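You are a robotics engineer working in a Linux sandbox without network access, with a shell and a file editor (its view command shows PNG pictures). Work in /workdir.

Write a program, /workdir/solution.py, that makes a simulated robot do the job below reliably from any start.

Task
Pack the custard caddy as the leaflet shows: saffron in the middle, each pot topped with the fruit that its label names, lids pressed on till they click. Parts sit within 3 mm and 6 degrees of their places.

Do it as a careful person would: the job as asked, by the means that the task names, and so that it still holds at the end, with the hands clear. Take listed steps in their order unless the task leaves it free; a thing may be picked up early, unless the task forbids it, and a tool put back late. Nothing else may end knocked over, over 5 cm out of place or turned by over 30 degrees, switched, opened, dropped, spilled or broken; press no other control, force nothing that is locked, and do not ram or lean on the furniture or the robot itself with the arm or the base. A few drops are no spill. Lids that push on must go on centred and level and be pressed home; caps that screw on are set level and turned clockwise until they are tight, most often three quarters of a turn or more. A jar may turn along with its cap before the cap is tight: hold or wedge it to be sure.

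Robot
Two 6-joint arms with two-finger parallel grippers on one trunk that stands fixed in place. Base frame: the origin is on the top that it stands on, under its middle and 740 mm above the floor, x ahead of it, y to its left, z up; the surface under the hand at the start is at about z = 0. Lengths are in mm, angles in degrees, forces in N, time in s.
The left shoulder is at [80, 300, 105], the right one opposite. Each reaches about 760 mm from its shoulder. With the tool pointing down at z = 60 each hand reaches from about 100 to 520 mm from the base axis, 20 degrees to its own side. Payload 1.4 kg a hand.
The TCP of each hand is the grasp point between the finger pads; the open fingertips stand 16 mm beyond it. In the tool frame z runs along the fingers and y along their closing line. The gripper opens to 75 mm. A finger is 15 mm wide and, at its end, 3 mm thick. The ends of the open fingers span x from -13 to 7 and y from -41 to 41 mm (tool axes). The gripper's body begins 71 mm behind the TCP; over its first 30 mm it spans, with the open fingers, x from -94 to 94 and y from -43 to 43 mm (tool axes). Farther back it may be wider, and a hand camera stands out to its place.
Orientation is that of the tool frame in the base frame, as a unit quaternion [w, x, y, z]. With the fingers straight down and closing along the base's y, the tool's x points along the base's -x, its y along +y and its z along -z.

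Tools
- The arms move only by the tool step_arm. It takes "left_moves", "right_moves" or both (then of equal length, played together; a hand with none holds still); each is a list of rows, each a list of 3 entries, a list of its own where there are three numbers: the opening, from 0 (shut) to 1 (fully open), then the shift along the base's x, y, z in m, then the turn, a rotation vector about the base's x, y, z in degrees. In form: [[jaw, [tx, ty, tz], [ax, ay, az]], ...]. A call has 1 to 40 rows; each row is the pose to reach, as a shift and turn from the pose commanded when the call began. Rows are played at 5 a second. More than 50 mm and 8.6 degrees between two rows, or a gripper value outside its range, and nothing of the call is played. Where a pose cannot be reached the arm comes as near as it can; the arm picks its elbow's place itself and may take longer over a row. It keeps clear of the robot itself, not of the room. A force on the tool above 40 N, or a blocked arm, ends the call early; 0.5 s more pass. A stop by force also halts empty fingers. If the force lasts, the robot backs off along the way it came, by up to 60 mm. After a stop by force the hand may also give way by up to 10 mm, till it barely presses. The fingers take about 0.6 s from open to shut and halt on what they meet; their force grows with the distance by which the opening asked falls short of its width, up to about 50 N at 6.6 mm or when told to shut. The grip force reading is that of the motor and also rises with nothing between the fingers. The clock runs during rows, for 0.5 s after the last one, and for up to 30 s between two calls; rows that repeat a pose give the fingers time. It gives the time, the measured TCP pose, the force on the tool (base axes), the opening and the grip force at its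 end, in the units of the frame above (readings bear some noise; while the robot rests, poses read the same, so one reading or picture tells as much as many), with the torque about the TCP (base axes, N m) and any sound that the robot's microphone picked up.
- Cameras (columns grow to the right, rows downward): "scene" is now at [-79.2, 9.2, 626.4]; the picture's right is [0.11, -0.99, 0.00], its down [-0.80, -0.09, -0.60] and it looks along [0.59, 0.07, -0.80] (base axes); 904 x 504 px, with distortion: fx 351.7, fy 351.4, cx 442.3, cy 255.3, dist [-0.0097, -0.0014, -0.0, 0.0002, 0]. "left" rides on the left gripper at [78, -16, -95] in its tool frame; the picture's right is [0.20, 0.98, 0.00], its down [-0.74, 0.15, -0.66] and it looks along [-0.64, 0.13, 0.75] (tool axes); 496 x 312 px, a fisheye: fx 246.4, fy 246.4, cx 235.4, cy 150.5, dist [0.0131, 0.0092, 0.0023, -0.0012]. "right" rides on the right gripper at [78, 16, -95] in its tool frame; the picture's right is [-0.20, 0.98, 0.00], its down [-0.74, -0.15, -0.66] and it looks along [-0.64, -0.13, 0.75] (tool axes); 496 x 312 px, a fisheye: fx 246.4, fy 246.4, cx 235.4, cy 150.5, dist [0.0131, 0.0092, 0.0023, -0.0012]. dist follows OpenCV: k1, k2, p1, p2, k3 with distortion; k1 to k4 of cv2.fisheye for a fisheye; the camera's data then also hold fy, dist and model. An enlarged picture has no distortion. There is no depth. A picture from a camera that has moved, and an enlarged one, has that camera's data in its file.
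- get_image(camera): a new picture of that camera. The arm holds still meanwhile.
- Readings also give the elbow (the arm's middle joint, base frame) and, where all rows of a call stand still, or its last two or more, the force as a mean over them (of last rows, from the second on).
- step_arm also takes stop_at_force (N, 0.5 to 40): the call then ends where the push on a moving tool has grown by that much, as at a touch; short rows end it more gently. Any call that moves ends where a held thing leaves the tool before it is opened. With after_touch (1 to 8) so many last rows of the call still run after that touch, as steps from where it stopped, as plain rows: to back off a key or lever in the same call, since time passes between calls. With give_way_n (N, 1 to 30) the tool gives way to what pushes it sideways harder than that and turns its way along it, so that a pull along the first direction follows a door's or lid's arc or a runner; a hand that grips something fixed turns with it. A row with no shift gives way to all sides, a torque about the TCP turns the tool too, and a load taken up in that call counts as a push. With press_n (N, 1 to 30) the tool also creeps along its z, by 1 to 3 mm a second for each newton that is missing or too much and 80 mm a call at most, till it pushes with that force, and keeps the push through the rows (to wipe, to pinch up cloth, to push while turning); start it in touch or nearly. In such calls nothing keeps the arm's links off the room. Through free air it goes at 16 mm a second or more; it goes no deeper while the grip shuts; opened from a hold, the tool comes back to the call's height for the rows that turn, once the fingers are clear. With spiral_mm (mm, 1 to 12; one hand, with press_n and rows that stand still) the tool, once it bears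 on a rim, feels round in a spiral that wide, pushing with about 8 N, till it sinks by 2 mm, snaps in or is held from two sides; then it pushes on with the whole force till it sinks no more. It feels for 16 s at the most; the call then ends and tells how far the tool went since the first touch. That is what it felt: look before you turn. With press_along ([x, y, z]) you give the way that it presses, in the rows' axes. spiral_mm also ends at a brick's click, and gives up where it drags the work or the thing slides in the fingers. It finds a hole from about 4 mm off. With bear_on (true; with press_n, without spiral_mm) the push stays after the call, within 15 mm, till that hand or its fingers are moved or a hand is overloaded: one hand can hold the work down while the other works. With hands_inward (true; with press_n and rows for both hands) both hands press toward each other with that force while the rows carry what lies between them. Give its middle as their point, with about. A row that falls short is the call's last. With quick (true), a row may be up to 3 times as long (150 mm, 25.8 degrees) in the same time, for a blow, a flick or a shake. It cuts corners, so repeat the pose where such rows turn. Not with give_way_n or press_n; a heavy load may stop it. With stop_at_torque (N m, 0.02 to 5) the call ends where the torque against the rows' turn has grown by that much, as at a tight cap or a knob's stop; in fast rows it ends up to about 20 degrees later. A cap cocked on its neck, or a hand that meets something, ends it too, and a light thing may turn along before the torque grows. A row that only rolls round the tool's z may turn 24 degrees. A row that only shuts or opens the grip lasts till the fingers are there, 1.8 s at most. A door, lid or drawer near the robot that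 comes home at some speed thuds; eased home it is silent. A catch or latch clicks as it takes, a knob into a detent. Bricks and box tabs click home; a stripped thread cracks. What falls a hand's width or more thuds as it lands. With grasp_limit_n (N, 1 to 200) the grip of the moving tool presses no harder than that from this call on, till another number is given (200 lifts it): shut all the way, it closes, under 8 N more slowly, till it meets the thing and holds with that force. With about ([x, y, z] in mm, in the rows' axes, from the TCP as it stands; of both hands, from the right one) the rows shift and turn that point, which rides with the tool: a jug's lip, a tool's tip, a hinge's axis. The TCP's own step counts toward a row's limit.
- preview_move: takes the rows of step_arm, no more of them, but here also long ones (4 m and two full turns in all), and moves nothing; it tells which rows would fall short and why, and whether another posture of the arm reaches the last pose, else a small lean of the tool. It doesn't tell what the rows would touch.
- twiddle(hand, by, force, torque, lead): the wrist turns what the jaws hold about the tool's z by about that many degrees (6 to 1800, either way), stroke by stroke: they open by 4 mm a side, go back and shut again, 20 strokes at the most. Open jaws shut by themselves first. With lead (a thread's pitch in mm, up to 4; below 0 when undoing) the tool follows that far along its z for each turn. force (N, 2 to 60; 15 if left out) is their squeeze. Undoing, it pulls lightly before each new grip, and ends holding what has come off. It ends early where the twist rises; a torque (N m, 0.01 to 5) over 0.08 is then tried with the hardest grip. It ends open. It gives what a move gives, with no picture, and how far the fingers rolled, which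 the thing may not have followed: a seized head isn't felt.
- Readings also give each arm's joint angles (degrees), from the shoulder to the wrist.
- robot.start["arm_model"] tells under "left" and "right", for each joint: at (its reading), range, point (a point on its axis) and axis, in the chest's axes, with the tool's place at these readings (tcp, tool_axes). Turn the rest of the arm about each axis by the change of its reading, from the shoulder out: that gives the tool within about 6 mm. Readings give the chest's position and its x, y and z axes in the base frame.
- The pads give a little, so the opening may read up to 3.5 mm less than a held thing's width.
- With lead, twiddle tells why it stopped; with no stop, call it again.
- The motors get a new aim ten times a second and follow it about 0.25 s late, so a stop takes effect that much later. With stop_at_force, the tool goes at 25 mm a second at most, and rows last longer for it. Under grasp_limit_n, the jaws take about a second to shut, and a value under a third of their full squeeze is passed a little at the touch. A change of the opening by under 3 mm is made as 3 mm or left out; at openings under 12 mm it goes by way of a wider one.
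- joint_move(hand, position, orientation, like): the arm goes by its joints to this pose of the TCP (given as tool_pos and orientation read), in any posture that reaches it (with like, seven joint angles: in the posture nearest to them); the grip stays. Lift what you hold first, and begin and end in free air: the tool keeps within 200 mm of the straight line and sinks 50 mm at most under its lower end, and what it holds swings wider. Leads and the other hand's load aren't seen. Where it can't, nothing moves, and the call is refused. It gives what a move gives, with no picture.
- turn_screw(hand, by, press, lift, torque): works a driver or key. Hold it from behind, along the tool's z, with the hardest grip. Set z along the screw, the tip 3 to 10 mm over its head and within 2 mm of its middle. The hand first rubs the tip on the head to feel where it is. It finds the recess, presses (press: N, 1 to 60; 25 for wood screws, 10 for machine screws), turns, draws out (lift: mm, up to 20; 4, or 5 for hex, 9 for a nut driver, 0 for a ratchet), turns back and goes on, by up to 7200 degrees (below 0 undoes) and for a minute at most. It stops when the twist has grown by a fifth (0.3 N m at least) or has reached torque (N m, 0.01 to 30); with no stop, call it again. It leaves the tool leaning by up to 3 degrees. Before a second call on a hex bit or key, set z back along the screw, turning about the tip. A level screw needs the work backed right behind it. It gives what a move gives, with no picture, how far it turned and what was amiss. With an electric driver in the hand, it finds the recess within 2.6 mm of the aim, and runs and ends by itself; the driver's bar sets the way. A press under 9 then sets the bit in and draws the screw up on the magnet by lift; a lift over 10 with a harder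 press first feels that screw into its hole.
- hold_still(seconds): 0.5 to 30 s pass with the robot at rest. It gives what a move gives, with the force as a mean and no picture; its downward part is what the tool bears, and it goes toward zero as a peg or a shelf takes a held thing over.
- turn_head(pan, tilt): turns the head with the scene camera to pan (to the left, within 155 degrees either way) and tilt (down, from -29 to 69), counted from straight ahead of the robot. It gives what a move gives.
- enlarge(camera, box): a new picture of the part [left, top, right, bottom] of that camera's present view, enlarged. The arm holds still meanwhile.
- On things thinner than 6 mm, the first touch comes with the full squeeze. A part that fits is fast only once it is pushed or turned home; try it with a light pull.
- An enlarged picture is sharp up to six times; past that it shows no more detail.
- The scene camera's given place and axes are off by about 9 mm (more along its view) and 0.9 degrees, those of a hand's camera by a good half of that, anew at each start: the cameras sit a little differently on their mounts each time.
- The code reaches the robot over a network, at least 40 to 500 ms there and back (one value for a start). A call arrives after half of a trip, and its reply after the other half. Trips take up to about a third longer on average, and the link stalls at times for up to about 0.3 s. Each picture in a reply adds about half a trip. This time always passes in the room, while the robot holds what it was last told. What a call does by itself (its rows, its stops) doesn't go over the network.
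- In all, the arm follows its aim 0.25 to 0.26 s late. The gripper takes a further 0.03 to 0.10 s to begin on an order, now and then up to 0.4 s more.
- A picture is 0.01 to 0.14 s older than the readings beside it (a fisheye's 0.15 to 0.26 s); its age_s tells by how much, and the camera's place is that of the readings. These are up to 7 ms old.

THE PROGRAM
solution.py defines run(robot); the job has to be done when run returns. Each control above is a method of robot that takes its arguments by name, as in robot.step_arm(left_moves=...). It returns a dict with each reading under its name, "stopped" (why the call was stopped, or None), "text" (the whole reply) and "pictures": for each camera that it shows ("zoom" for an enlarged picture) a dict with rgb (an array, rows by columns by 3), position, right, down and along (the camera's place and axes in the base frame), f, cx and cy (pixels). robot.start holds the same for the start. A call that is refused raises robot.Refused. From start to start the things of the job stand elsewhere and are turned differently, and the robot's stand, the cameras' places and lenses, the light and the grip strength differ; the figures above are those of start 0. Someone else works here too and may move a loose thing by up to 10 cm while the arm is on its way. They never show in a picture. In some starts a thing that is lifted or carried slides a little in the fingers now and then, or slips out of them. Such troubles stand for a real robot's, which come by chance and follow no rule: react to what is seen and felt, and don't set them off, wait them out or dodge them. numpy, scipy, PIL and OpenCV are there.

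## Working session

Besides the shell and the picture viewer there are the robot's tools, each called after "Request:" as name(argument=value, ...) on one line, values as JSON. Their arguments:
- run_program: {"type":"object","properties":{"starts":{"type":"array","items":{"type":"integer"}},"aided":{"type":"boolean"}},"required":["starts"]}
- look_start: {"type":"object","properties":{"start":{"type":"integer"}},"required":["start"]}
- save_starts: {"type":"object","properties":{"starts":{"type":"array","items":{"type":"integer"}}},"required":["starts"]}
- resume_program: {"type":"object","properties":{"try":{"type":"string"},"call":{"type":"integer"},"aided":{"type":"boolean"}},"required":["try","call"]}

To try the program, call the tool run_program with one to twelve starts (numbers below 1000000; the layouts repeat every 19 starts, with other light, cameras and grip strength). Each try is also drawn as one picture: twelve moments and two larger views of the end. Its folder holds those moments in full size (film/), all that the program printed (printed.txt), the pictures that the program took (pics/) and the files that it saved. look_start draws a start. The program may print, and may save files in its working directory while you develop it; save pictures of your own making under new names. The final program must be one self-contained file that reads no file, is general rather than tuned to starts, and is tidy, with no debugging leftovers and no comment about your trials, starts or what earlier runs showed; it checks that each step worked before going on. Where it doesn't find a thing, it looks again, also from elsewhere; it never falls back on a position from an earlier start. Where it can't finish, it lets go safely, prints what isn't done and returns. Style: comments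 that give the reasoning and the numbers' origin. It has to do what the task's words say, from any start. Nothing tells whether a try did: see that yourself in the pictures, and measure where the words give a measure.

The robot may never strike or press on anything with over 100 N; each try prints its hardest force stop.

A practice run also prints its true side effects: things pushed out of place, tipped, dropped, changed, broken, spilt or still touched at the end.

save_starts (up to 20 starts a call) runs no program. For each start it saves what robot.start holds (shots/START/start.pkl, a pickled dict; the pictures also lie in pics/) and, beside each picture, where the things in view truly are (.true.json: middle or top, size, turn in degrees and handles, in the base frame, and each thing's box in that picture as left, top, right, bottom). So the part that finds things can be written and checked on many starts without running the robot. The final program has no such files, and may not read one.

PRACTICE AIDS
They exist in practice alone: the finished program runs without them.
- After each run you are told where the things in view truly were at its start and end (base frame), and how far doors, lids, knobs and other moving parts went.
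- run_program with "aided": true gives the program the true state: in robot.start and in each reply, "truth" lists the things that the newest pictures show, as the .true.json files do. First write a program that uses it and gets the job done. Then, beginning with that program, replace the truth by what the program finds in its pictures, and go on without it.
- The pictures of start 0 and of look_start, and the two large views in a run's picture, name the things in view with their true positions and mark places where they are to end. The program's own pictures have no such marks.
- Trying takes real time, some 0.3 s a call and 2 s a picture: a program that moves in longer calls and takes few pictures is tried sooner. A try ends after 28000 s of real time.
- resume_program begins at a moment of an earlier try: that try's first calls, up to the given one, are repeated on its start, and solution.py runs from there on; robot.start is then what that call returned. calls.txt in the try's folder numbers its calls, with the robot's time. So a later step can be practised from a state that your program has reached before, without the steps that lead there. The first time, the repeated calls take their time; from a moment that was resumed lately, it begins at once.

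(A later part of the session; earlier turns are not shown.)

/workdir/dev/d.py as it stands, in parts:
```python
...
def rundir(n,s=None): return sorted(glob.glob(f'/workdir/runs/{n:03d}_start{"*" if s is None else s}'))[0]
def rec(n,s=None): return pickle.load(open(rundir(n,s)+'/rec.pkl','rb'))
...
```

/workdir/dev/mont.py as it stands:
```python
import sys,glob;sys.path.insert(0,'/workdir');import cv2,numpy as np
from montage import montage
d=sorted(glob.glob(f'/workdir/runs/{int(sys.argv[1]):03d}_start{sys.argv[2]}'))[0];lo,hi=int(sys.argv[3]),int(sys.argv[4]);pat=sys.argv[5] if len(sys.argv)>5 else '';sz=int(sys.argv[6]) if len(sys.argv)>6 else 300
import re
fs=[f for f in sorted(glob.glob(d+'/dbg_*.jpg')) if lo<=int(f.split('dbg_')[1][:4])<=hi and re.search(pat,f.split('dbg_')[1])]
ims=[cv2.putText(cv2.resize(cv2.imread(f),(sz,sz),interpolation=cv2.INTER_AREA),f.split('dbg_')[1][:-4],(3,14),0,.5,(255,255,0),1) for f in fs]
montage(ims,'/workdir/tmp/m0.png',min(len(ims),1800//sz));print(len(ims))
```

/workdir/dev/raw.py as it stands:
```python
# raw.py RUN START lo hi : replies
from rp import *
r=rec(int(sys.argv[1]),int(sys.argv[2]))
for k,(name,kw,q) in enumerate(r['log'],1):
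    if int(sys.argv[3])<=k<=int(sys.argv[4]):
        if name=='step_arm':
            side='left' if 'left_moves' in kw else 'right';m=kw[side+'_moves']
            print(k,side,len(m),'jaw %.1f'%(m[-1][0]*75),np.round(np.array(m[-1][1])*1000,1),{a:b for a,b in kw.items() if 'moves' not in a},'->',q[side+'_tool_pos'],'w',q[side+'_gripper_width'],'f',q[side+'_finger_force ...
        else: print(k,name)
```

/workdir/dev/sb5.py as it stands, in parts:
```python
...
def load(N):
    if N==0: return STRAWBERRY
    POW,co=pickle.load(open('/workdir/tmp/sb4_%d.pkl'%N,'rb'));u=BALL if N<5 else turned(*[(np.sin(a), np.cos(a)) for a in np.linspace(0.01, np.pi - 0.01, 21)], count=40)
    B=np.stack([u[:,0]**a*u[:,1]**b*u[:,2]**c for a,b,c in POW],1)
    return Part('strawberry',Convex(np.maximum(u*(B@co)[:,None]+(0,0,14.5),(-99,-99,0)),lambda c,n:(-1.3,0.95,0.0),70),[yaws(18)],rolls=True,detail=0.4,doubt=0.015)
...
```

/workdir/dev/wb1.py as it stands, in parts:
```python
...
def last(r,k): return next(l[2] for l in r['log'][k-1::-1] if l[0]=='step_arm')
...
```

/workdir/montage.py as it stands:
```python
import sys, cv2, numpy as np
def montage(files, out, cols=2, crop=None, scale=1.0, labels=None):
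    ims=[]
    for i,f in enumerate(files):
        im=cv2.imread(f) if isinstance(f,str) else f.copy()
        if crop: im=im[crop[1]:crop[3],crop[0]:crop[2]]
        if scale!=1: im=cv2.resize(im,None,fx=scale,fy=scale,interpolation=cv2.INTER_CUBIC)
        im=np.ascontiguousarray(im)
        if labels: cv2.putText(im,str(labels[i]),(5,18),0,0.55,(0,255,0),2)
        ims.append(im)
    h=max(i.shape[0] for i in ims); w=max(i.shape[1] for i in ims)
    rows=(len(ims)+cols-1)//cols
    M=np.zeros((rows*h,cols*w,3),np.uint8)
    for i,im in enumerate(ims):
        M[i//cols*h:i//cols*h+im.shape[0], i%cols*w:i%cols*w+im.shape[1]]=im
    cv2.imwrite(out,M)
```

```bash
cd /workdir/dev; python3 raw.py 70 341 376 392 | cut -c1-260; python3 mont.py 70 341 359 470 banana 200
```

```text
376 enlarge
377 enlarge
378 left 4 jaw 0.0 [ 1.   1.4 -7. ] {} -> [296.1, 15.8, 77.1] w 27.8 f 0.0 F [1.3, -0.9, 0.0]  
379 left 3 jaw 0.0 [-0.  -1.5 -2.5] {} -> [295.8, 14.6, 77.3] w 27.8 f 1.2 F [-0.9, 0.8, -0.5]  
380 left 3 jaw 0.0 [ 1.5 -0.7  0.2] {} -> [297.5, 13.4, 77.0] w 27.8 f 0.8 F [-0.8, 0.6, -1.6]  
381 enlarge
382 left 3 jaw 0.0 [0.4 2.9 1.8] {} -> [297.7, 15.5, 76.8] w 24.2 f 10.2 F [2.2, -1.2, 2.0]  
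383 left 3 jaw 0.0 [-0.8 -1.4 -1.4] {} -> [298.9, 14.2, 77.6] w 18.9 f 12.4 F [2.1, -2.5, 0.5]  
384 left 3 jaw 0.0 [-2.   1.2  0.4] {} -> [298.1, 15.7, 77.1] w 18.4 f 5.4 F [3.7, -4.4, 2.7]  
385 left 3 jaw 0.0 [-0.6 -1.8  1. ] {} -> [295.5, 14.5, 76.9] w 18.4 f 4.8 F [-2.4, 3.3, -1.8]  
386 left 3 jaw 0.0 [ 2.2 -0.4  1.2] {} -> [296.6, 12.8, 79.4] w 18.4 f 5.4 F [-2.6, 3.3, -1.3]  
387 left 3 jaw 0.0 [ 0.6  2.  -2.4] {} -> [296.6, 14.1, 77.3] w 18.4 f 5.8 F [3.7, -2.6, 1.1]  
388 enlarge
389 left 10 jaw 0.0 [ 0.3  0.2 52.7] {} -> [299.2, 15.4, 128.8] w 18.4 f 5.3 F [0.6, -0.9, 0.7]  
390 left 21 jaw 0.0 [-94.6   2.5   0.2] {} -> [204.4, 18.5, 129.1] w 18.4 f 5.4 F [0.6, -3.6, 1.5]  
391 left 10 jaw 0.0 [-22.4   1.7 -87.7] {} -> [182.8, 20.7, 43.1] w 18.4 f 5.2 F [-0.8, 0.5, -0.3]  
392 left 6 jaw 0.0 [ -1.7  -0.1 -25.1] {} -> [182.0, 19.3, 20.3] w 18.4 f 4.8 F [1.2, -0.6, 2.3]  
22
```

View /workdir/tmp/m0.png

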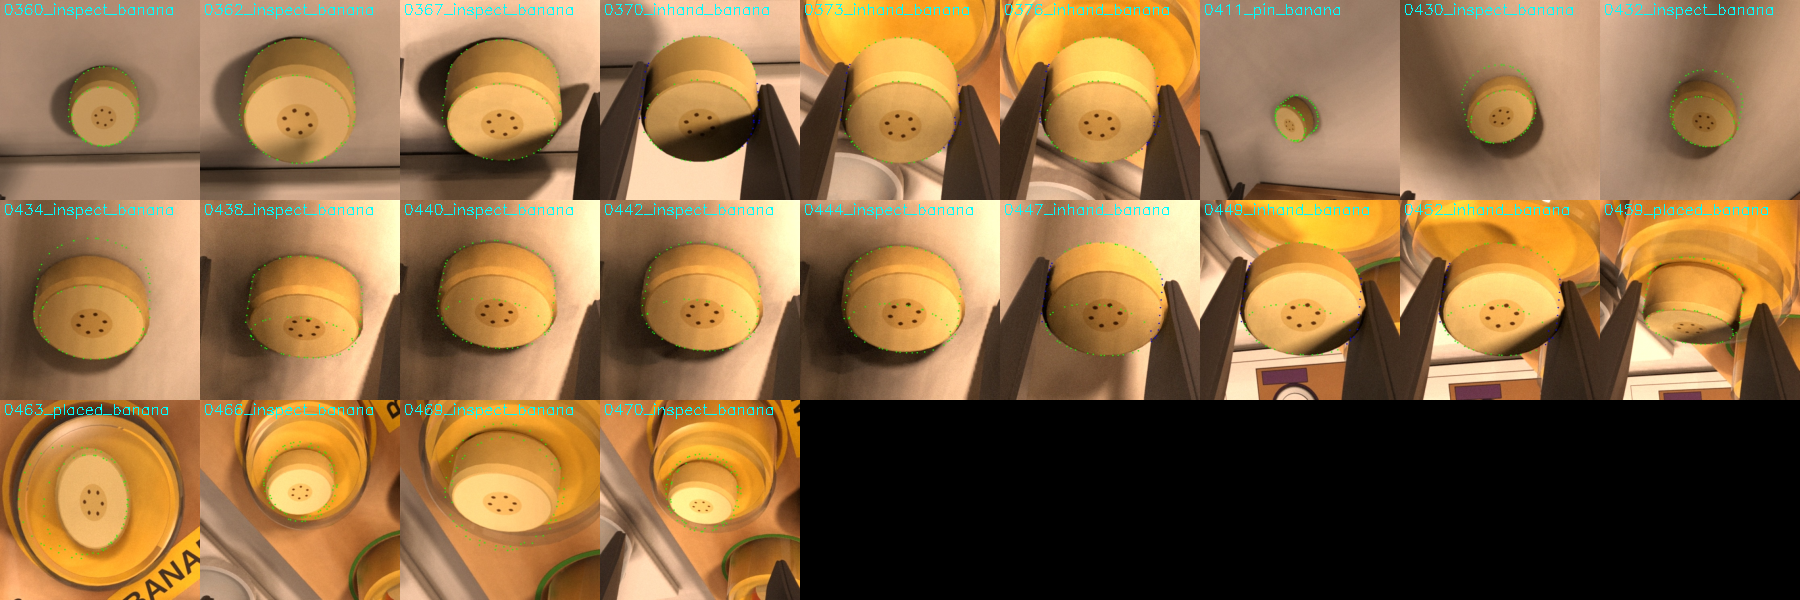

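```bash
cd /workdir; cat src/50_robot.py; sed -n 85,125p src/80_plan.py
```

```text
# ---------------------------------------------------------------------------
# The robot's controls, in terms of true poses.
# ---------------------------------------------------------------------------

FULL_OPENING = 75.0
# Row lengths, a row lasting 0.2 s: well under the limits of 50 mm and 8.6 degrees.
FREE_PACE, CARRY_PACE, SLOW_PACE = (36.0, 7 * DEG), (20.0, 4 * DEG), (7.0, 2 * DEG)
# How far each joint trails its command when crept to and fro, less a fifth against overshoot.
FRICTION = np.array([0.12, 0.4, 0.4, 0.28, 0.2, 0.12]) * DEG
# How stiffly the motors hold their joints (N m a radian), from the give under a known push.
STIFFNESS = np.array([80, 80, 80, 15, 15, 15])
# Lids click at about this force (N).
CLICK_FORCE = 21
# Joint angles that draw an arm up and out of the scene camera's view of the table.
REST = {"left": np.array([20, -25, -10, 80, 0, 0]) * DEG,
        "right": np.array([-20, -25, -10, 80, 0, 0]) * DEG}


def camera_pose(picture):
    axes = np.stack([picture["right"], picture["down"], picture["along"]], 1)
    return pose(Rotation.from_matrix(axes).as_matrix(), picture["position"])


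def tool_reading(reply, side):
    w, x, y, z = reply[side + "_orientation"]
    return pose(Rotation.from_quat([x, y, z, w]).as_matrix(), reply[side + "_tool_pos"])


class Lens:
    """Takes enlarged pictures of given points with one of the cameras."""

    def __init__(self, robot, name):
        given = robot.start["pictures"][name]
        self.robot, self.name, self.fisheye = robot, name, given.get("model") == "fisheye"
        self.f, self.centre = given["f"], np.array([given["cx"], given["cy"]])
        self.size = np.array(np.shape(given["rgb"])[1::-1])

    def pixels(self, camera, points):
        """Where points lie in the plain picture; its slight distortion doesn't matter here."""
        local = place_of(inv(camera), points)
        if self.fisheye:
            angle = np.arctan2(norm(local[..., :2]), local[..., 2])
            return self.centre + self.f * angle[..., None] * unit(local[..., :2])
        return self.centre + self.f * local[..., :2] / np.maximum(local[..., 2:], 1.0)

    def sees(self, camera, points):
        pixels = self.pixels(camera, points)
        return np.all((pixels > 0) & (pixels < self.size), -1)

    def enlarge(self, low, high):
        low = np.clip(low, 0, self.size - 40)
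        box = [float(v) for v in (*low, *np.clip(high, low + 40, self.size))]
        return self.robot.enlarge(camera=self.name, box=box)["pictures"]["zoom"]

    def picture(self, camera, points):
        pixels = self.pixels(camera, points)
        return self.enlarge(pixels.min(0), pixels.max(0))


def straight(A, B):
    """Poses from A to B, close enough together to stand for the line."""
    step = step_between(A, B)
    count = 2 + int(max(norm(step[:3]) / 8, norm(step[3:]) / (2 * DEG)))
    return moved(A, np.linspace(0, 1, count)[:, None] * step)


class Arm:
    """One arm, its gripper and its camera.

    Every move is given as a change from the last reading. The command's lead over the reading
    is thereby carried along, and nothing has to be known about it after a stop.
    """

    def __init__(self, robot, side):
        self.robot, self.side, self.lens = robot, side, Lens(robot, side)
        mount = inv(tool_reading(robot.start, side)) @ camera_pose(robot.start["pictures"][side])
        self.model = ArmModel(side, mount)
        self.jaw, self.lead = FULL_OPENING, 0 * FRICTION
        self.calibrated, self.load, self.clicked = False, None, False
        self.note(robot.start)

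    def note(self, reply):
        self.reply = reply
        self.q = self.read = self.model.joints_read(tool_reading(reply, self.side))
        self.opening = reply[self.side + "_gripper_width"]
        self.lost_hold = "left the tool" in str(reply.get("stopped"))
        self.clicked |= any(word in str(reply.get("heard")) for word in ("snap", "click"))

    @property
    def tool(self):
        return self.model.tool_at(self.q)

    @property
    def camera(self):
        return self.tool @ self.model.mount

    @property
    def strained(self):
        """In free air the force reads under 6 N, which is the joints' friction."""
        return norm(self.reply[self.side + "_force"]) > 7.5

    def send(self, steps, jaws=None, **options):
        """Plays rows; true if they ran to their end."""
        rows = [[float(jaw / FULL_OPENING), (s[:3] / 1000).tolist(), (s[3:] / DEG).tolist()]
                for jaw, s in zip(jaws or [self.jaw] * len(steps), steps)]
        self.note(self.robot.step_arm(**{self.side + "_moves": rows}, **options))
        return not self.reply["stopped"] and "out of reach" not in self.reply["text"]

    def play(self, rows, boost=3.0, **options):
        """Goes through rows of joint readings. Each joint is led by `boost` times its move, up to its friction."""
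        leads = [self.lead]
        for change in np.diff(np.vstack([self.q, rows]), axis=0):
            leads.append(np.clip(leads[-1] + boost * change, -FRICTION, FRICTION))
        aims = self.model.reading_at(np.vstack([self.q, rows]) + leads)
        # Twenty rows turn the tool by less than half a turn, which a rotation vector can hold.
        # The last one is repeated, so that the arm is at rest for readings and pictures.
        for k in range(0, len(rows), 20):
            part = aims[k + 1:k + 21]
            if not self.send(step_between(aims[k], np.concatenate([part, part[-1:]])), **options):
                self.lead = 0 * FRICTION
                return False
        self.lead = np.clip(leads[-1] + rows[-1] - self.q, -FRICTION, FRICTION)
        return True

    def follow(self, joints, pace, **options):
        """Goes along a path of joint readings, starting and ending softly."""
        joints = np.vstack([self.q, joints])
        poses = self.model.reading_at(joints)
        steps = step_between(poses[:-1], poses[1:])
        length = np.cumsum(np.maximum(norm(steps[:, :3]) / pace[0], norm(steps[:, 3:]) / pace[1]))
        count = int(np.ceil(length[-1])) + 1
        speeds = np.r_[0.5, np.ones(max(count - 2, 0)), 0.5]
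        at = np.cumsum(speeds) / speeds.sum() * length[-1]
        return self.play(np.stack([np.interp(at, np.r_[0, length], q) for q in joints.T], 1), **options)

    def glide(self, tool, pace=SLOW_PACE, **options):
        """Moves the tool along a straight line."""
        return self.follow(self.model.joints_for(straight(self.tool, tool)[1:]), pace, **options)

    def miss(self, tool):
        """How far the tool is from a pose; height counts by half, a degree as a millimetre."""
        step = step_between(self.tool, tool)
        return max(norm(step[:3] * (1, 1, 0.5)), norm(step[3:]) / DEG)

    def settle(self, tool, within):
        """Corrects until the reading agrees, each move erring anew by about 1 mm; false if blocked.

        The later ones get less lead, or they would swing to and fro. Corrections that take no
        effect add up. Friction swallows some of them; when a force builds up as well, something
        is in the way, and they are taken back.
        """
        swallowed = np.zeros(6)
        for boost in (3, 1.5, 1) + (0.5,) * 6:
            if self.miss(tool) < within:
                break
            if not self.glide(tool, boost=boost):
                return False
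            swallowed += step_between(self.tool, tool)
            if norm(swallowed[:3]) > 6 and self.strained:
                self.send(-swallowed * [[0.5], [1], [1]])
                return False
        return True

    def press(self, forces):
        """Bears straight down with each force in turn, until a click has been heard.

        The wrist is softer than the shoulder, so a command straight into the work would push
        askew. Instead each joint is led by just the angle that its share of the load takes up.
        """
        start, force = self.q, 0.0
        give = -step_between(forward(start), forward(start + 1e-4 * np.eye(6)))[:, 2] / 1e-4 / 1000 / STIFFNESS

        def ramp(first, last, rows):
            aims = self.model.reading_at(start + np.r_[np.linspace(first, last, rows), last, last][:, None] * give)
            return self.send(step_between(aims[0], aims[1:]))

        for more in forces:
            # After a stop the robot has let up by itself.
            if not ramp(force, more, 2 + int(more - force) // 3):
                return
            force = more
            if self.clicked and force >= CLICK_FORCE:
                break
        ramp(force, 0, 8)

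    def rise(self, height):
        """Goes straight up, or as nearly so as the joints allow."""
        joints = self.model.joints_for(straight(self.tool, shifted(self.tool, height * UP))[1:])
        low, high = np.minimum(JOINT_LOW - 2 * DEG, self.q), np.maximum(JOINT_HIGH + 2 * DEG, self.q)
        return self.follow(np.clip(joints, low, high), SLOW_PACE)

    def set_jaw(self, opening, **options):
        """The command first gives up its lead, or the arm would creep after it by a millimetre or three."""
        back = step_between(*self.model.reading_at(np.array([self.q + self.lead, self.q])))
        before, self.jaw, self.lead = self.jaw, float(np.clip(opening, 0, FULL_OPENING)), 0 * FRICTION
        self.send([back] * 4, [before] + [self.jaw] * 3, **options)

    def open_to(self, opening):
        """Sets the empty fingers, with no limit on their force: under one they would stop up to 1.7 mm out."""
        if opening != self.jaw:
            self.set_jaw(opening, grasp_limit_n=200)

    def look(self, points):
        """A View of these points with the fingers marked as hidden."""
        picture = self.lens.picture(self.camera, points)
        # The camera's place is a second reading of the arm, about as noisy as the first.
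        self.q = (self.read + self.model.joints_read(camera_pose(picture) @ inv(self.model.given_mount))) / 2
        view = View(picture, self.camera)
        for solid in Fingers(self.opening).solids:
            view.hide(place_of(self.tool, solid), 1.0)
        return view
            cost = np.min([np.roll(cost, round(tilt / 7.5), 1) + tilt_cost(tilt) for tilt in TILTS], 0)
        return cost


def holds(part, *sizes):
    """The usual hold first; for tight places, fingers nearly shut, higher up, and at last brushing."""
    return [Hold(part, *fit_in, *sizes)
            for fit_in in ((20, 0, 1.2), (8, 0, 1.2), (8, 3, 1.2), (8, 6, 1.2), (6, 3, -1.5))]


# Soft fruit dents from 7 N on, and the fingers pass a low limit by up to 4.5 N as they touch, so it
# gets the lowest. At 15 N a lid goes 3 mm out of round. The apple is best taken by its flat ends;
# across, only friction holds it. Pots and tin are pushed a little past their seats, which the soft
# arm takes up.
#                     width, force, height, reach, play, drop
HOLDS = {TIN: holds(TIN, 36, 20, 33, 7, 12, -1.5),
         POT: holds(POT, 56, 20, 37, 12, 12, -1.5),
         LID: holds(LID, 59, 4, 16, 10, 10, 2.5),
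         BANANA: holds(BANANA, 29, 1, 10, 4.5, 4.2, 1.5),
         GRAPE: holds(GRAPE, 23, 1, 11, 5.5, 7, 1),
         STRAWBERRY: holds(STRAWBERRY, 30, 1, 14.5, 5.5, 5, 1),
         APPLE: sorted(holds(APPLE, 36, 3, 11.5, 3, 6, 5, (90, 270)) + holds(APPLE, 22, 3, 7, 3, 7, 1.5, (0, 180)),
                       key=lambda hold: hold.least_room < 0)}


class Goal:
    """Where a part is to be left: its seat if `final`, else a stop on the way."""

    def __init__(self, T, any_spin, final=False):
        self.pose, self.any_spin, self.final = T, any_spin, final


class Move:
    """One carry; its cost includes that of the carries that have to follow."""

    def __init__(self, cost=np.inf, arm=None, hold=None, grip=None, goal=None):
        self.cost, self.arm, self.hold, self.grip, self.goal = cost, arm, hold, grip, goal

    def __lt__(self, other):
        return self.cost < other.cost
```

```bash
cd /workdir/dev; cat raw.py; cat > bh1.py <<'E'
from d import *
import re
for n in (61,62,67,68,69,70):
  for d in sorted(glob.glob('/workdir/runs/%03d_start*'%n)):
    r=pickle.load(open(d+'/rec.pkl','rb'));log=r['log'];cur=None;out=[]
    plans=[(int(l.split()[0]),l.split()[2]) for l in open(d+'/trace.txt') if l.split()[1:2]==['plan']]
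    for i,(name,kw,rep) in enumerate(l[:3] for l in log):
        if name!='step_arm': continue
        side='left' if 'left_moves' in kw else 'right';jaw=kw[side+'_moves'][-1][0]*75
        part=([p for k,p in plans if k<=i]+[''])[-2 if any(k<=i for k,p in plans) else -1]
        w,f=rep[side+'_gripper_width'],rep[side+'_finger_force']
        if jaw==0 and part==sys.argv[1]:
            if cur is None: cur=[i+1,prev[side],[],[]]
            cur[2].append(w);cur[3].append(f)
        elif cur: out.append(cur);cur=None
        prev=globals().setdefault('prev',{});prev[side]=w
    for k,w0,W,F in out:
        print(n,d.split('start')[1],k,'from %.1f'%w0,'w %.1f..%.1f'%(W[0],min(W)),'f0 %.1f med %.1f min %.1f max %.1f'%(F[0],np.median(F),min(F),max(F)),'n',len(W))
E
python3 bh1.py banana > ../tmp/bh.txt; wc -l ../tmp/bh.txt; sort -k7,7 ../tmp/bh.txt | awk '{print}' | cut -c1-100 | awk 'NR%1==0' | head -130
```

```text
# raw.py RUN START lo hi : replies
from rp import *
r=rec(int(sys.argv[1]),int(sys.argv[2]))
for k,(name,kw,q) in enumerate(r['log'],1):
    if int(sys.argv[3])<=k<=int(sys.argv[4]):
        if name=='step_arm':
            side='left' if 'left_moves' in kw else 'right';m=kw[side+'_moves']
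            print(k,side,len(m),'jaw %.1f'%(m[-1][0]*75),np.round(np.array(m[-1][1])*1000,1),{a:b for a,b in kw.items() if 'moves' not in a},'->',q[side+'_tool_pos'],'w',q[side+'_gripper_width'],'f',q[side+'_finger_force'],'F',q[side+'_force'],q.get('heard') or '',(q['stopped'] or '')[:70])
        else: print(k,name)
102 ../tmp/bh.txt
70 341 482 from 0.0 w 0.0..0.0 f0 39.9 med 40.0 min 39.9 max 40.0 n 2
70 341 569 from 35.9 w 0.0..0.0 f0 0.0 med 0.0 min 0.0 max 0.0 n 1
70 341 582 from 0.0 w 0.0..0.0 f0 39.9 med 39.5 min 39.2 max 39.9 n 2
70 341 634 from 0.0 w 0.0..0.0 f0 39.6 med 39.7 min 39.6 max 39.8 n 2
70 341 704 from 0.0 w 0.0..0.0 f0 39.8 med 39.9 min 39.8 max 40.0 n 2
70 341 745 from 0.0 w 0.0..0.0 f0 40.0 med 39.8 min 39.6 max 40.0 n 2
70 341 791 from 36.6 w 0.0..0.0 f0 15.2 med 15.2 min 15.2 max 15.2 n 1
70 341 621 from 36.1 w 21.2..21.2 f0 1.0 med 1.0 min 1.0 max 1.0 n 1
62 270 250 from 32.0 w 22.8..22.8 f0 2.6 med 2.8 min 2.6 max 3.0 n 2
67 308 235 from 48.5 w 24.0..22.0 f0 15.9 med 5.4 min 5.1 max 15.9 n 5
62 263 520 from 36.5 w 24.0..23.8 f0 5.4 med 4.7 min 4.3 max 5.4 n 10
62 272 369 from 48.6 w 24.4..24.4 f0 3.8 med 3.8 min 3.0 max 4.8 n 5
70 341 521 from 36.3 w 24.8..24.8 f0 2.1 med 1.9 min 1.4 max 2.2 n 10
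61 258 282 from 47.9 w 25.5..25.5 f0 2.7 med 2.7 min 2.2 max 3.2 n 6
68 326 747 from 32.8 w 26.3..26.3 f0 1.2 med 1.6 min 1.2 max 2.0 n 3
61 252 205 from 48.1 w 26.4..26.4 f0 1.9 med 1.6 min 1.2 max 2.0 n 6
61 259 281 from 48.1 w 26.4..26.4 f0 2.3 med 1.7 min 1.1 max 2.3 n 13
68 323 374 from 48.1 w 26.4..26.4 f0 1.6 med 1.9 min 1.6 max 2.3 n 3
68 320 521 from 48.1 w 26.5..26.5 f0 2.2 med 1.9 min 1.6 max 2.3 n 6
70 342 306 from 48.1 w 26.5..26.5 f0 1.6 med 1.7 min 1.5 max 1.9 n 5
70 344 237 from 48.2 w 26.5..26.5 f0 1.5 med 1.5 min 1.2 max 1.9 n 7
61 253 271 from 48.5 w 26.6..26.6 f0 1.4 med 1.4 min 0.7 max 1.6 n 5
61 260 343 from 48.5 w 26.6..26.6 f0 1.2 med 1.1 min 0.8 max 1.7 n 8
62 264 448 from 36.4 w 26.6..26.6 f0 1.5 med 1.3 min 0.6 max 1.8 n 10
67 310 305 from 48.6 w 26.6..26.6 f0 1.2 med 1.4 min 0.4 max 2.3 n 11
67 318 246 from 48.5 w 26.6..26.6 f0 1.5 med 1.5 min 1.2 max 1.9 n 10
62 291 283 from 48.6 w 26.7..22.7 f0 1.7 med 1.7 min 1.5 max 7.0 n 5
67 306 263 from 48.2 w 26.7..26.4 f0 2.0 med 1.7 min 1.3 max 2.0 n 7
62 280 236 from 48.4 w 26.7..26.7 f0 1.4 med 1.4 min 1.3 max 2.0 n 4
62 291 300 from 48.6 w 26.7..26.7 f0 1.3 med 0.9 min 0.6 max 1.3 n 7
68 323 558 from 35.4 w 26.7..26.7 f0 1.7 med 1.4 min 1.0 max 1.8 n 12
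68 325 326 from 48.6 w 26.8..26.8 f0 1.6 med 1.5 min 1.1 max 1.6 n 3
69 332 287 from 48.5 w 26.8..26.8 f0 1.1 med 1.5 min 0.9 max 2.1 n 11
61 253 288 from 47.8 w 26.9..26.9 f0 1.2 med 1.3 min 0.9 max 1.8 n 7
68 326 724 from 47.6 w 26.9..26.9 f0 1.0 med 1.1 min 0.7 max 1.5 n 13
69 334 257 from 47.8 w 26.9..26.9 f0 1.1 med 1.4 min 0.9 max 1.6 n 13
69 337 252 from 48.6 w 26.9..26.9 f0 1.4 med 1.5 min 1.2 max 1.8 n 13
70 343 257 from 47.8 w 26.9..26.9 f0 0.6 med 1.1 min 0.6 max 1.3 n 8
70 346 238 from 48.7 w 26.9..26.9 f0 1.0 med 1.2 min 1.0 max 1.4 n 6
70 351 278 from 48.7 w 26.9..26.9 f0 1.0 med 1.0 min 0.5 max 1.3 n 5
62 262 286 from 47.8 w 27.0..27.0 f0 1.2 med 1.0 min 0.7 max 1.2 n 5
62 262 360 from 35.9 w 27.0..27.0 f0 1.3 med 1.1 min 0.8 max 1.5 n 10
67 300 318 from 47.7 w 27.0..27.0 f0 1.3 med 1.2 min 0.5 max 1.7 n 17
67 303 351 from 48.6 w 27.0..27.0 f0 1.3 med 1.4 min 1.1 max 1.7 n 6
70 340 262 from 47.7 w 27.0..27.0 f0 1.0 med 1.0 min 0.6 max 1.3 n 7
61 254 252 from 47.9 w 27.1..27.1 f0 1.9 med 1.3 min 0.8 max 1.9 n 11
62 270 262 from 47.9 w 27.1..27.1 f0 1.4 med 1.2 min 0.9 max 1.4 n 6
67 307 260 from 47.7 w 27.1..27.1 f0 1.1 med 1.0 min 0.8 max 1.4 n 7
68 321 568 from 48.0 w 27.1..27.1 f0 0.7 med 1.1 min 0.7 max 1.7 n 11
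68 322 499 from 47.9 w 27.1..27.1 f0 1.2 med 1.1 min 0.8 max 1.5 n 6
69 339 350 from 47.8 w 27.1..27.1 f0 1.0 med 1.1 min 0.5 max 1.8 n 8
62 280 252 from 47.7 w 27.2..27.2 f0 0.9 med 1.3 min 0.9 max 1.5 n 7
67 308 251 from 48.0 w 27.2..27.2 f0 0.8 med 1.1 min 0.8 max 1.4 n 5
69 335 283 from 47.9 w 27.2..27.2 f0 1.1 med 1.2 min 1.0 max 1.6 n 9
70 345 375 from 48.0 w 27.2..27.2 f0 0.7 med 0.9 min 0.7 max 1.2 n 9
70 346 257 from 47.9 w 27.2..27.2 f0 0.3 med 0.7 min 0.2 max 1.2 n 8
70 348 297 from 48.1 w 27.2..27.2 f0 1.1 med 1.1 min 0.7 max 1.4 n 5
61 250 248 from 48.1 w 27.3..27.3 f0 1.1 med 1.1 min 0.7 max 1.2 n 7
62 265 453 from 47.9 w 27.3..27.3 f0 0.7 med 0.8 min 0.7 max 1.4 n 5
62 265 517 from 36.0 w 27.3..27.3 f0 1.1 med 1.1 min 0.3 max 1.4 n 16
68 320 502 from 48.1 w 27.3..27.3 f0 1.0 med 0.9 min 0.9 max 1.2 n 4
68 324 402 from 48.2 w 27.3..27.3 f0 1.2 med 1.2 min 0.8 max 1.2 n 3
69 330 277 from 48.1 w 27.3..27.3 f0 1.3 med 1.2 min 0.5 max 1.6 n 8
70 349 254 from 48.0 w 27.3..27.3 f0 1.2 med 1.1 min 0.8 max 1.7 n 13
62 270 243 from 48.2 w 27.4..22.8 f0 0.7 med 0.9 min 0.4 max 4.5 n 5
61 249 255 from 48.2 w 27.4..27.4 f0 1.0 med 0.9 min 0.8 max 1.2 n 6
61 251 298 from 48.2 w 27.4..27.4 f0 1.1 med 0.8 min 0.4 max 1.1 n 10
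61 257 295 from 48.4 w 27.4..27.4 f0 1.2 med 0.8 min 0.6 max 1.2 n 6
62 264 282 from 48.2 w 27.4..27.4 f0 0.9 med 1.1 min 0.9 max 1.6 n 5
67 302 267 from 48.2 w 27.4..27.4 f0 1.2 med 1.1 min 0.7 max 1.4 n 7
67 310 287 from 48.2 w 27.4..27.4 f0 1.4 med 0.9 min 0.3 max 1.4 n 5
67 318 228 from 48.5 w 27.4..27.4 f0 0.5 med 0.5 min 0.3 max 1.2 n 5
69 333 307 from 48.2 w 27.4..27.4 f0 1.8 med 1.2 min 0.3 max 1.8 n 8
70 347 207 from 48.2 w 27.4..27.4 f0 1.5 med 1.0 min 0.4 max 1.5 n 7
70 348 314 from 48.3 w 27.4..27.4 f0 1.3 med 1.3 min 0.6 max 1.4 n 13
62 272 388 from 48.4 w 27.5..27.5 f0 0.6 med 0.9 min 0.6 max 1.2 n 12
67 305 250 from 48.5 w 27.5..27.5 f0 0.4 med 0.7 min 0.3 max 1.3 n 6
67 307 319 from 48.4 w 27.5..27.5 f0 1.1 med 0.7 min 0.5 max 1.1 n 9
67 317 278 from 48.4 w 27.5..27.5 f0 0.5 med 0.7 min 0.3 max 1.1 n 13
68 328 314 from 48.4 w 27.5..27.5 f0 0.4 med 0.7 min 0.4 max 0.9 n 5
69 331 202 from 48.3 w 27.5..27.5 f0 1.3 med 0.9 min 0.2 max 1.3 n 8
69 336 279 from 48.2 w 27.5..27.5 f0 0.6 med 0.9 min 0.6 max 1.3 n 6
69 337 235 from 48.3 w 27.5..27.5 f0 0.6 med 0.6 min 0.2 max 1.4 n 5
70 345 267 from 48.5 w 27.5..27.5 f0 1.1 med 1.1 min 0.6 max 1.3 n 6
61 258 297 from 33.4 w 27.6..27.6 f0 0.6 med 0.6 min 0.5 max 0.8 n 3
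62 263 394 from 48.5 w 27.6..27.6 f0 1.1 med 1.1 min 0.8 max 1.2 n 6
68 325 376 from 48.5 w 27.6..27.6 f0 0.9 med 0.8 min 0.2 max 1.1 n 10
69 338 340 from 48.2 w 27.6..27.6 f0 1.4 med 1.0 min 0.1 max 1.4 n 27
70 341 445 from 48.3 w 27.6..27.6 f0 0.8 med 0.6 min 0.1 max 1.1 n 6
70 341 671 from 36.1 w 27.6..27.6 f0 1.8 med 1.1 min 0.5 max 1.8 n 6
70 350 203 from 48.6 w 27.6..27.6 f0 0.8 med 0.8 min 0.7 max 1.4 n 9
61 255 204 from 48.6 w 27.7..27.7 f0 0.9 med 0.9 min 0.4 max 1.3 n 7
67 304 302 from 48.6 w 27.7..27.7 f0 1.0 med 0.7 min 0.3 max 1.0 n 5
68 326 461 from 48.7 w 27.7..27.7 f0 1.3 med 0.9 min 0.3 max 1.5 n 4
70 341 368 from 48.5 w 27.8..18.4 f0 0.9 med 4.8 min 0.0 max 12.4 n 18
61 251 281 from 48.7 w 27.8..24.2 f0 0.7 med 1.0 min 0.7 max 3.5 n 6
61 256 275 from 48.6 w 27.8..27.7 f0 0.3 med 0.8 min 0.3 max 1.0 n 6
70 345 320 from 48.5 w 27.8..27.8 f0 1.1 med 0.8 min 0.2 max 1.3 n 6
67 301 326 from 48.1 w 29.2..0.0 f0 1.8 med 30.1 min 1.3 max 30.7 n 13
67 301 379 from 48.1 w 29.6..0.0 f0 1.4 med 25.6 min 1.4 max 26.0 n 11
67 301 426 from 48.1 w 30.3..26.3 f0 1.5 med 1.8 min 1.5 max 2.2 n 7
62 265 565 from 48.6 w 30.8..26.9 f0 0.2 med 1.4 min 0.2 max 1.7 n 12
```

```bash
cd /workdir/dev; for a in "62 291 282 290" "62 270 242 252" "61 251 280 290" "67 308 234 243" "70 341 367 377" "67 301 325 334"; do echo "== $a"; python3 raw.py $a | grep -v enlarge | cut -c1-200; done
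```

```text
== 62 291 282 290
283 left 4 jaw 0.0 [-0.2  0.1 -0.5] {'grasp_limit_n': 1} -> [228.2, 443.0, 16.5] w 26.7 f 1.7 F [0.5, 0.0, 0.1]  
284 left 8 jaw 0.0 [ 0.9  0.9 42.9] {} -> [228.2, 444.4, 57.9] w 26.7 f 1.5 F [-0.2, -0.8, -1.9]  
286 left 21 jaw 0.0 [  24.3 -189.1   80. ] {} -> [251.5, 255.6, 138.5] w 26.7 f 2.0 F [0.7, 0.4, 0.4]  
287 left 20 jaw 0.0 [ -68.8 -141.4  -93.1] {} -> [185.3, 115.2, 46.9] w 26.7 f 1.5 F [0.6, 0.4, 0.0]  
288 left 6 jaw 0.0 [ -1.4  -1.  -25. ] {} -> [184.6, 113.5, 25.0] w 22.7 f 7.0 F [1.0, 1.2, 1.9]  
289 left 4 jaw 33.2 [ 1.5 -1.1  2.3] {} -> [180.4, 114.9, 26.7] w 33.5 f 0.0 F [-1.5, 0.8, 4.7]  
290 left 8 jaw 33.2 [ 2.  -0.2 42.7] {} -> [186.0, 112.2, 64.2] w 33.5 f 0.0 F [-0.1, -0.2, -0.6]  
== 62 270 242 252
243 right 4 jaw 0.0 [ 1.  -0.4  2.5] {'grasp_limit_n': 1} -> [467.8, 77.3, 33.7] w 27.4 f 0.7 F [0.7, 0.5, -0.8]  
244 right 8 jaw 0.0 [ 0.9 -1.1 43.2] {} -> [466.6, 75.9, 72.8] w 27.4 f 0.9 F [-0.4, 0.0, -1.2]  
246 right 21 jaw 0.0 [-138.5 -240.5  131.1] {} -> [328.5, -163.6, 205.4] w 27.4 f 0.4 F [-0.1, -0.3, 1.4]  
247 right 15 jaw 0.0 [ -40.1  -74.7 -149.9] {} -> [288.4, -240.1, 59.9] w 27.4 f 1.2 F [0.3, 1.0, -0.7]  
248 right 6 jaw 0.0 [  0.8   0.8 -27.3] {} -> [290.2, -238.0, 41.4] w 22.8 f 4.5 F [-3.9, -0.8, 12.5]  
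249 right 4 jaw 33.2 [1.3 1.6 3.1] {} -> [287.4, -240.8, 42.9] w 32.0 f 0.0 F [-4.7, -1.7, 13.5]  
250 right 4 jaw 0.0 [0. 0. 0.] {} -> [289.7, -238.6, 42.8] w 22.8 f 2.6 F [-4.3, -0.6, 9.1]  
251 right 3 jaw 0.0 [1.2 1.1 6.7] {} -> [290.0, -238.5, 43.3] w 22.8 f 3.0 F [-1.5, -0.1, 2.5]  
252 right 4 jaw 33.2 [-1.1 -1.2 -2.6] {} -> [287.1, -241.1, 44.6] w 32.3 f 0.1 F [-4.9, 1.2, 7.2]  
== 61 251 280 290
281 right 4 jaw 0.0 [ 1.7 -0.3 -0.5] {'grasp_limit_n': 1} -> [465.1, 77.2, 33.0] w 27.8 f 0.7 F [0.4, 0.0, -0.3]  
282 right 8 jaw 0.0 [ 0.7 -1.3 38.2] {} -> [466.7, 76.8, 74.1] w 27.8 f 0.8 F [-3.1, -2.4, -1.5]  
284 right 21 jaw 0.0 [ -29.8 -179.9   56.7] {} -> [436.4, -103.2, 125.1] w 27.8 f 1.1 F [1.7, 0.3, 0.5]  
285 right 21 jaw 0.0 [ -98.7 -107.8   -2.6] {} -> [336.7, -210.8, 124.1] w 27.8 f 0.8 F [1.5, -0.1, 0.3]  
286 right 15 jaw 0.0 [-61.2 -28.6 -68.3] {} -> [276.1, -239.2, 57.8] w 27.8 f 1.5 F [0.0, 0.0, 1.0]  
287 right 6 jaw 0.0 [  0.3  -1.2 -24. ] {} -> [279.4, -241.6, 36.2] w 24.2 f 3.5 F [-0.4, -0.3, 2.1]  
288 right 4 jaw 33.2 [ 2.4 -0.8  2.7] {} -> [279.2, -241.8, 36.4] w 33.2 f 0.1 F [-0.9, 0.3, 0.4]  
289 right 8 jaw 33.2 [ 1.4 -0.3 43.1] {} -> [279.1, -242.1, 76.7] w 33.2 f 0.1 F [0.1, -0.6, -1.1]  
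290 right 4 jaw 48.2 [-1.1  0.  -2.4] {'grasp_limit_n': 200} -> [279.0, -242.1, 76.6] w 48.2 f 0.0 F [1.1, 0.7, -1.6]  
== 67 308 234 243
235 right 4 jaw 0.0 [ 0.4 -0.5 -1.2] {'grasp_limit_n': 1} -> [467.2, 76.8, 31.0] w 24.0 f 15.9 F [8.6, 4.8, 2.4]  
236 right 8 jaw 0.0 [ 0.5 -1.6 38. ] {} -> [467.0, 74.8, 70.7] w 22.0 f 5.1 F [-2.0, -1.4, -1.3]  
238 right 21 jaw 0.0 [-113.2   48.7   53. ] {} -> [354.1, 124.0, 122.6] w 22.0 f 5.4 F [2.3, 5.7, 0.6]  
239 right 17 jaw 0.0 [-85.7  15.3 -54.6] {} -> [267.8, 139.0, 62.3] w 22.0 f 5.2 F [-0.3, 0.7, -0.3]  
240 right 6 jaw 0.0 [  1.3  -1.  -30. ] {} -> [269.0, 138.7, 42.2] w 22.0 f 5.8 F [-0.5, -0.4, 1.2]  
241 right 4 jaw 33.2 [-0.4  1.5  5. ] {} -> [269.2, 139.2, 42.7] w 33.0 f 0.0 F [0.3, -0.9, 0.5]  
242 right 8 jaw 33.2 [ 1.4 -0.4 45. ] {} -> [270.0, 139.2, 81.5] w 33.0 f 0.0 F [-0.4, -0.6, -0.7]  
243 right 4 jaw 48.2 [-0.7  0.  -4.3] {'grasp_limit_n': 200} -> [269.7, 138.7, 78.7] w 48.0 f 0.0 F [-0.5, 1.6, 0.5]  
== 70 341 367 377
368 left 4 jaw 0.0 [-2.2 -1.3 -1.2] {'grasp_limit_n': 1} -> [171.4, 392.9, 20.6] w 27.8 f 0.9 F [-0.2, -0.4, 0.3]  
369 left 8 jaw 0.0 [ 1.3  0.5 42.7] {} -> [172.2, 393.1, 61.1] w 27.8 f 1.0 F [0.5, -0.8, -0.1]  
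371 left 21 jaw 0.0 [ 165.7 -263.1   56.5] {} -> [338.4, 131.6, 119.5] w 27.8 f 1.7 F [-1.7, 1.2, 0.1]  
372 left 8 jaw 0.0 [ -39.3 -118.7  -20.1] {} -> [299.0, 13.0, 100.9] w 27.8 f 0.9 F [-1.1, 1.2, -0.2]  
375 left 4 jaw 0.0 [ -3.2   1.7 -13.9] {} -> [296.5, 13.6, 86.9] w 27.8 f 0.9 F [1.1, -0.7, 1.2]  
== 67 301 325 334
326 right 4 jaw 0.0 [ 0.1 -2.3 -2.7] {'grasp_limit_n': 1} -> [225.0, 257.5, 29.3] w 29.2 f 1.8 F [0.5, -0.2, 1.4]  
327 right 8 jaw 0.0 [-0.4 -0.  38. ] {} -> [225.1, 257.4, 66.0] w 29.2 f 1.7 F [-0.4, -2.9, -0.2]  
329 right 21 jaw 0.0 [  64.3 -256.4   86.9] {} -> [288.0, 1.5, 150.4] w 29.2 f 1.3 F [0.8, 0.7, -0.3]  
330 right 14 jaw 0.0 [ -43.4 -151.1  -47.6] {} -> [244.7, -150.6, 104.5] w 0.0 f 30.4 F [1.2, 0.4, 0.2]  stopped in row 14 (right hand): the held thing left the tool; the comm
331 right 7 jaw 0.0 [ 0.5  0.6 31.7] {} -> [245.5, -150.3, 135.7] w 0.0 f 30.3 F [0.5, -0.4, -0.9]  
332 right 11 jaw 0.0 [  15.8 -223.5  196.6] {} -> [262.9, -373.7, 331.7] w 0.0 f 30.3 F [0.4, 0.0, -0.8]  
```

```bash
cd /workdir/dev; grep -n "opening" ../src/80_plan.py; cat > bh2.py <<'E'
from d import *
R={}
for n in (61,62,67,69,70):
  for d in sorted(glob.glob('/workdir/runs/%03d_start*'%n)):
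    log=pickle.load(open(d+'/rec.pkl','rb'))['log'];prev={'left':75,'right':75};last={};C={'left':[],'right':[]};O={'left':[],'right':[]}
    for i,(name,kw,rep) in enumerate(l[:3] for l in log):
        if name!='step_arm': continue
        side='left' if 'left_moves' in kw else 'right';jaw=kw[side+'_moves'][-1][0]*75;w=rep[side+'_gripper_width']
        if kw.get('grasp_limit_n')==200 and 30<jaw<70 and abs(jaw-prev[side])>3:
            (C if jaw<prev[side] else O)[side].append(round(w-jaw,1));last[side]=w
        elif kw.get('grasp_limit_n') and side in last:
            R.setdefault('drift',[]).append(prev[side]-last.pop(side))
        prev[side]=w
    R.setdefault('c',[]).extend(C['left']+C['right']);R.setdefault('o',[]).extend(O['left']+O['right'])
    if n==70: print(d[-3:],'closing',C,'opening',O)
for k,v in R.items(): print(k,len(v),np.percentile(v,[0,5,25,50,75,95,100]))
E
python3 bh2.py | sed 's/np.float64//g'
```

```text
27:def effort(model, tools, opening, things, taking=False, strict=True, least_room=1.2):
44:        points = hand_points(opening, model.mount)
61:        self.height, self.opening = height, min(width + spare, FULL_OPENING)
64:            # followed by a double one, which dents it; from these openings they go from clear to firm.
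65:            self.opening = 3 * round(self.opening / 3) + 0.2
75:        cost[self.allowed] = effort(model, T @ self.grips[self.allowed], self.opening, things,
340 closing {'left': [0.0], 'right': [-0.1, -0.5]} opening {'left': [0.0, -0.5], 'right': []}
341 closing {'left': [-0.1, 0.1, 0.4, -0.3, 0.4], 'right': [-0.1]} opening {'left': [0.2, -0.3, 0.3, 0.1, 0.3, -0.4, -0.1, -0.1, 0.3], 'right': [-0.1]}
342 closing {'left': [0.0, 0.5], 'right': [0.0]} opening {'left': [-0.1, -0.1], 'right': [-0.4, -0.4]}
343 closing {'left': [-0.1], 'right': [0.4]} opening {'left': [], 'right': [-0.4, -0.1, -0.5]}
344 closing {'left': [0.0], 'right': [0.0]} opening {'left': [], 'right': [0.0, -0.3, 0.4, -0.2]}
345 closing {'left': [0.0, 0.2], 'right': [-0.2]} opening {'left': [-0.2, 0.3, 0.3], 'right': [0.2]}
346 closing {'left': [0.0], 'right': [0.0]} opening {'left': [], 'right': [0.5, -0.3, 0.1, 0.4]}
347 closing {'left': [0.0, 0.0], 'right': [0.0]} opening {'left': [], 'right': [0.3, -0.4, 0.5, 0.4]}
348 closing {'left': [-0.5], 'right': [0.0, -0.0]} opening {'left': [0.5, -0.1, 0.1, 0.3], 'right': [0.2]}
349 closing {'left': [0.1, 0.1], 'right': [0.1]} opening {'left': [-0.4, -0.2], 'right': []}
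350 closing {'left': [0.1, 0.4], 'right': [-0.1]} opening {'left': [], 'right': [-0.2, -0.5]}
351 closing {'left': [0.0, 0.2], 'right': [0.0]} opening {'left': [], 'right': [-0.1, 0.5, -0.1]}
drift 334 [-0.3  0.   0.   0.   0.   0.   0. ]
c 160 [-0.6   -0.305 -0.025  0.     0.2    0.4    0.6  ]
o 186 [-0.6 -0.5 -0.3 -0.1  0.3  0.5  0.6]
```

```bash
cd /workdir/dev; cat > bh3.py <<'E'
from d import *
for n,s in ((70,341),(70,345),(70,346),(70,348)):
    d=rundir(n,s)
    log=pickle.load(open(d+'/rec.pkl','rb'))['log'];prev={'left':(75,75),'right':(75,75)};out={'left':[],'right':[]}
    for i,(name,kw,rep) in enumerate(l[:3] for l in log):
        if name!='step_arm': continue
        side='left' if 'left_moves' in kw else 'right';jaw=kw[side+'_moves'][-1][0]*75;w=rep[side+'_gripper_width']
        if abs(jaw-prev[side][0])>.01: out[side].append('%s%.1f>%.1f'%('L%d:'%kw['grasp_limit_n'] if 'grasp_limit_n' in kw else '',jaw,w))
        prev[side]=(jaw,w)
    for k in out: print(s,k,' '.join(out[k][:44]))
E
python3 bh3.py; sed -n 55,84p ../src/80_plan.py
```

```text
341 left L200:56.0>55.9 L20:0.0>34.7 48.0>47.8 L200:75.0>74.8 L20:0.0>55.2 68.0>68.1 L200:75.0>75.0 L20:0.0>55.4 68.0>68.5 L200:75.0>74.5 L20:0.0>55.4 68.0>67.4 L200:75.0>74.5 L20:0.0>55.2 68.0>68.1 L200:50.0>50.1 L1:0.0>31.3 36.3>36.1 L200:43.0>43.2 L1:0.0>21.6 30.0>29.7 L200:44.0>43.7 L200:48.2>48.5 L1:0.0>27.8 33.2>33.4 L200:48.2>48.3 L1:0.0>27.6 33.2>33.6 L200:48.2>48.5 L200:36.2>36.6 L1:0.0>24.8 33.2>32.9 L200:48.2>47.8 L200:36.2>35.9 L1:0.0>0.0 33.2>32.9 L200:36.2>36.1 L1:0.0>21.2 33.2>33.1 L200:36.2>36.1 L1:0.0>27.6 33.2>33.6 L200:48.2>48.5 L200:36.2>36.6
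341 right L200:56.0>55.9 L3:0.0>35.9 42.0>41.9 L200:44.0>44.9 L3:0.0>32.4 L200:36.2>36.1
345 left L200:56.0>56.0 L20:0.0>34.5 48.0>47.5 L200:75.0>74.5 L20:0.0>55.2 68.0>68.2 L200:75.0>75.0 L20:0.0>55.2 68.0>68.2 L200:75.0>75.0 L20:0.0>55.2 68.0>68.2 L200:75.0>75.0 L20:0.0>55.2 68.0>68.2 L200:56.0>56.2 L3:0.0>35.8 42.0>41.8 L200:50.0>49.8 L1:0.0>29.5 35.0>35.5 L200:48.2>48.5 L1:0.0>27.5 33.2>33.5 L200:48.2>48.5 L1:0.0>27.8 33.2>32.8
345 right L200:48.2>48.0 L1:0.0>27.2 33.2>33.2 L200:43.0>43.2 L1:0.0>20.2 30.0>30.0 L200:75.0>75.0 L4:0.0>57.5 69.0>69.0 L10:0.0>0.0 L200:75.0>75.0 L4:0.0>56.0 69.0>69.0 L10:0.0>0.0 L200:75.0>74.8 L4:0.0>57.0 69.0>68.5 L10:0.0>0.0 L200:75.0>74.5 L4:0.0>57.5 69.0>69.0 L10:0.0>0.0
346 left L200:56.0>56.0 L20:0.0>35.0 48.0>47.9 L200:75.0>75.0 L20:0.0>55.4 68.0>68.3 L200:75.0>75.0 L20:0.0>55.2 68.0>68.0 L200:75.0>75.0 L20:0.0>55.4 68.0>68.6 L200:75.0>75.0 L20:0.0>55.2 68.0>68.3
346 right L200:56.0>56.0 L3:0.0>35.6 42.0>41.7 L200:48.2>48.7 L1:0.0>26.9 33.2>32.8 L200:48.2>47.9 L1:0.0>27.2 33.2>33.0 L200:50.0>50.1 L1:0.0>29.4 35.0>35.3 L200:43.0>43.4 L1:0.0>22.7 30.0>29.7 L200:75.0>74.8 L4:0.0>57.4 69.0>69.2 L10:0.0>0.6 L200:75.0>74.5 L4:0.0>57.7 69.0>69.2 L10:0.0>0.3 L200:75.0>74.8 L4:0.0>57.1 69.0>68.6 L10:0.0>0.0 L200:75.0>75.0 L4:0.0>58.0 69.0>68.9 L10:0.0>0.3
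348 left L20:0.0>55.3 68.0>68.2 L200:75.0>75.0 L20:0.0>55.1 68.0>68.0 L200:75.0>75.0 L20:0.0>55.1 68.0>68.0 L200:75.0>75.0 L20:0.0>55.5 68.0>67.5 L200:56.0>55.5 L3:0.0>35.5 42.0>42.6 L200:50.0>50.5 L1:0.0>29.1 35.0>35.1 L200:48.2>48.1 L1:0.0>27.2 33.2>33.2 L200:48.2>48.3 L1:0.0>27.4 33.2>33.4 L200:43.0>43.3 L1:0.0>22.2 30.0>30.2
348 right L200:56.0>56.0 L20:0.0>35.0 48.0>47.9 L200:42.0>42.0 L3:0.0>22.2 29.2>29.3 L200:56.0>56.2 L3:0.0>35.7 42.0>41.6 L200:75.0>74.7 L4:0.0>57.8 69.0>69.2 L10:0.0>0.0 L200:75.0>74.9 L4:0.0>57.8 69.0>68.6 L10:0.0>0.0 L200:75.0>74.5 L4:0.0>57.4 69.0>69.5 L10:0.0>0.0 L200:75.0>75.0 L4:0.0>57.6 69.0>69.2 L10:0.0>0.0
    and their tips reach `reach` past it. They come in `spare` wider than the part, and open by
    `play` to let it go, `drop` above its seat.
    """

    def __init__(self, part, spare, raised, least_room, width, force, height, reach, play, drop, headings=HEADINGS):
        self.width, self.force, self.play, self.drop, self.least_room = width, force, play, drop, least_room
        self.height, self.opening = height, min(width + spare, FULL_OPENING)
        if part is BANANA:
            # Under a limit the fingers shut in steps of 3 mm. A step that only grazes the soft slice is
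            # followed by a double one, which dents it; from these openings they go from clear to firm.
            self.opening = 3 * round(self.opening / 3) + 0.2
        self.allowed = np.isin(HEADINGS, headings)
        axes = tool_axes(HEADINGS[:, None] * DEG, LEANS * DEG)
        # From the side the part is gripped about its middle, from below as far past that.
        middle = part.solid.middle[2]
        point = (middle + (height + raised - middle) * np.cos(LEANS * DEG))[:, None] * UP
        self.grips = pose(axes, point - (FINGERTIP - reach) * axes[..., 2])

    def taking(self, model, T, things):
        cost = np.full(self.grips.shape[:2], np.inf)
        cost[self.allowed] = effort(model, T @ self.grips[self.allowed], self.opening, things,
                                    taking=True, least_room=self.least_room)
        return cost

    def leaving(self, model, goal, things):
        tools = shifted(goal.pose, self.drop * UP * goal.final) @ self.grips
        cost = effort(model, tools, self.width + self.play, things)
        if goal.any_spin:
            cost = np.broadcast_to(cost.min(0), cost.shape)
        if not goal.final:
```

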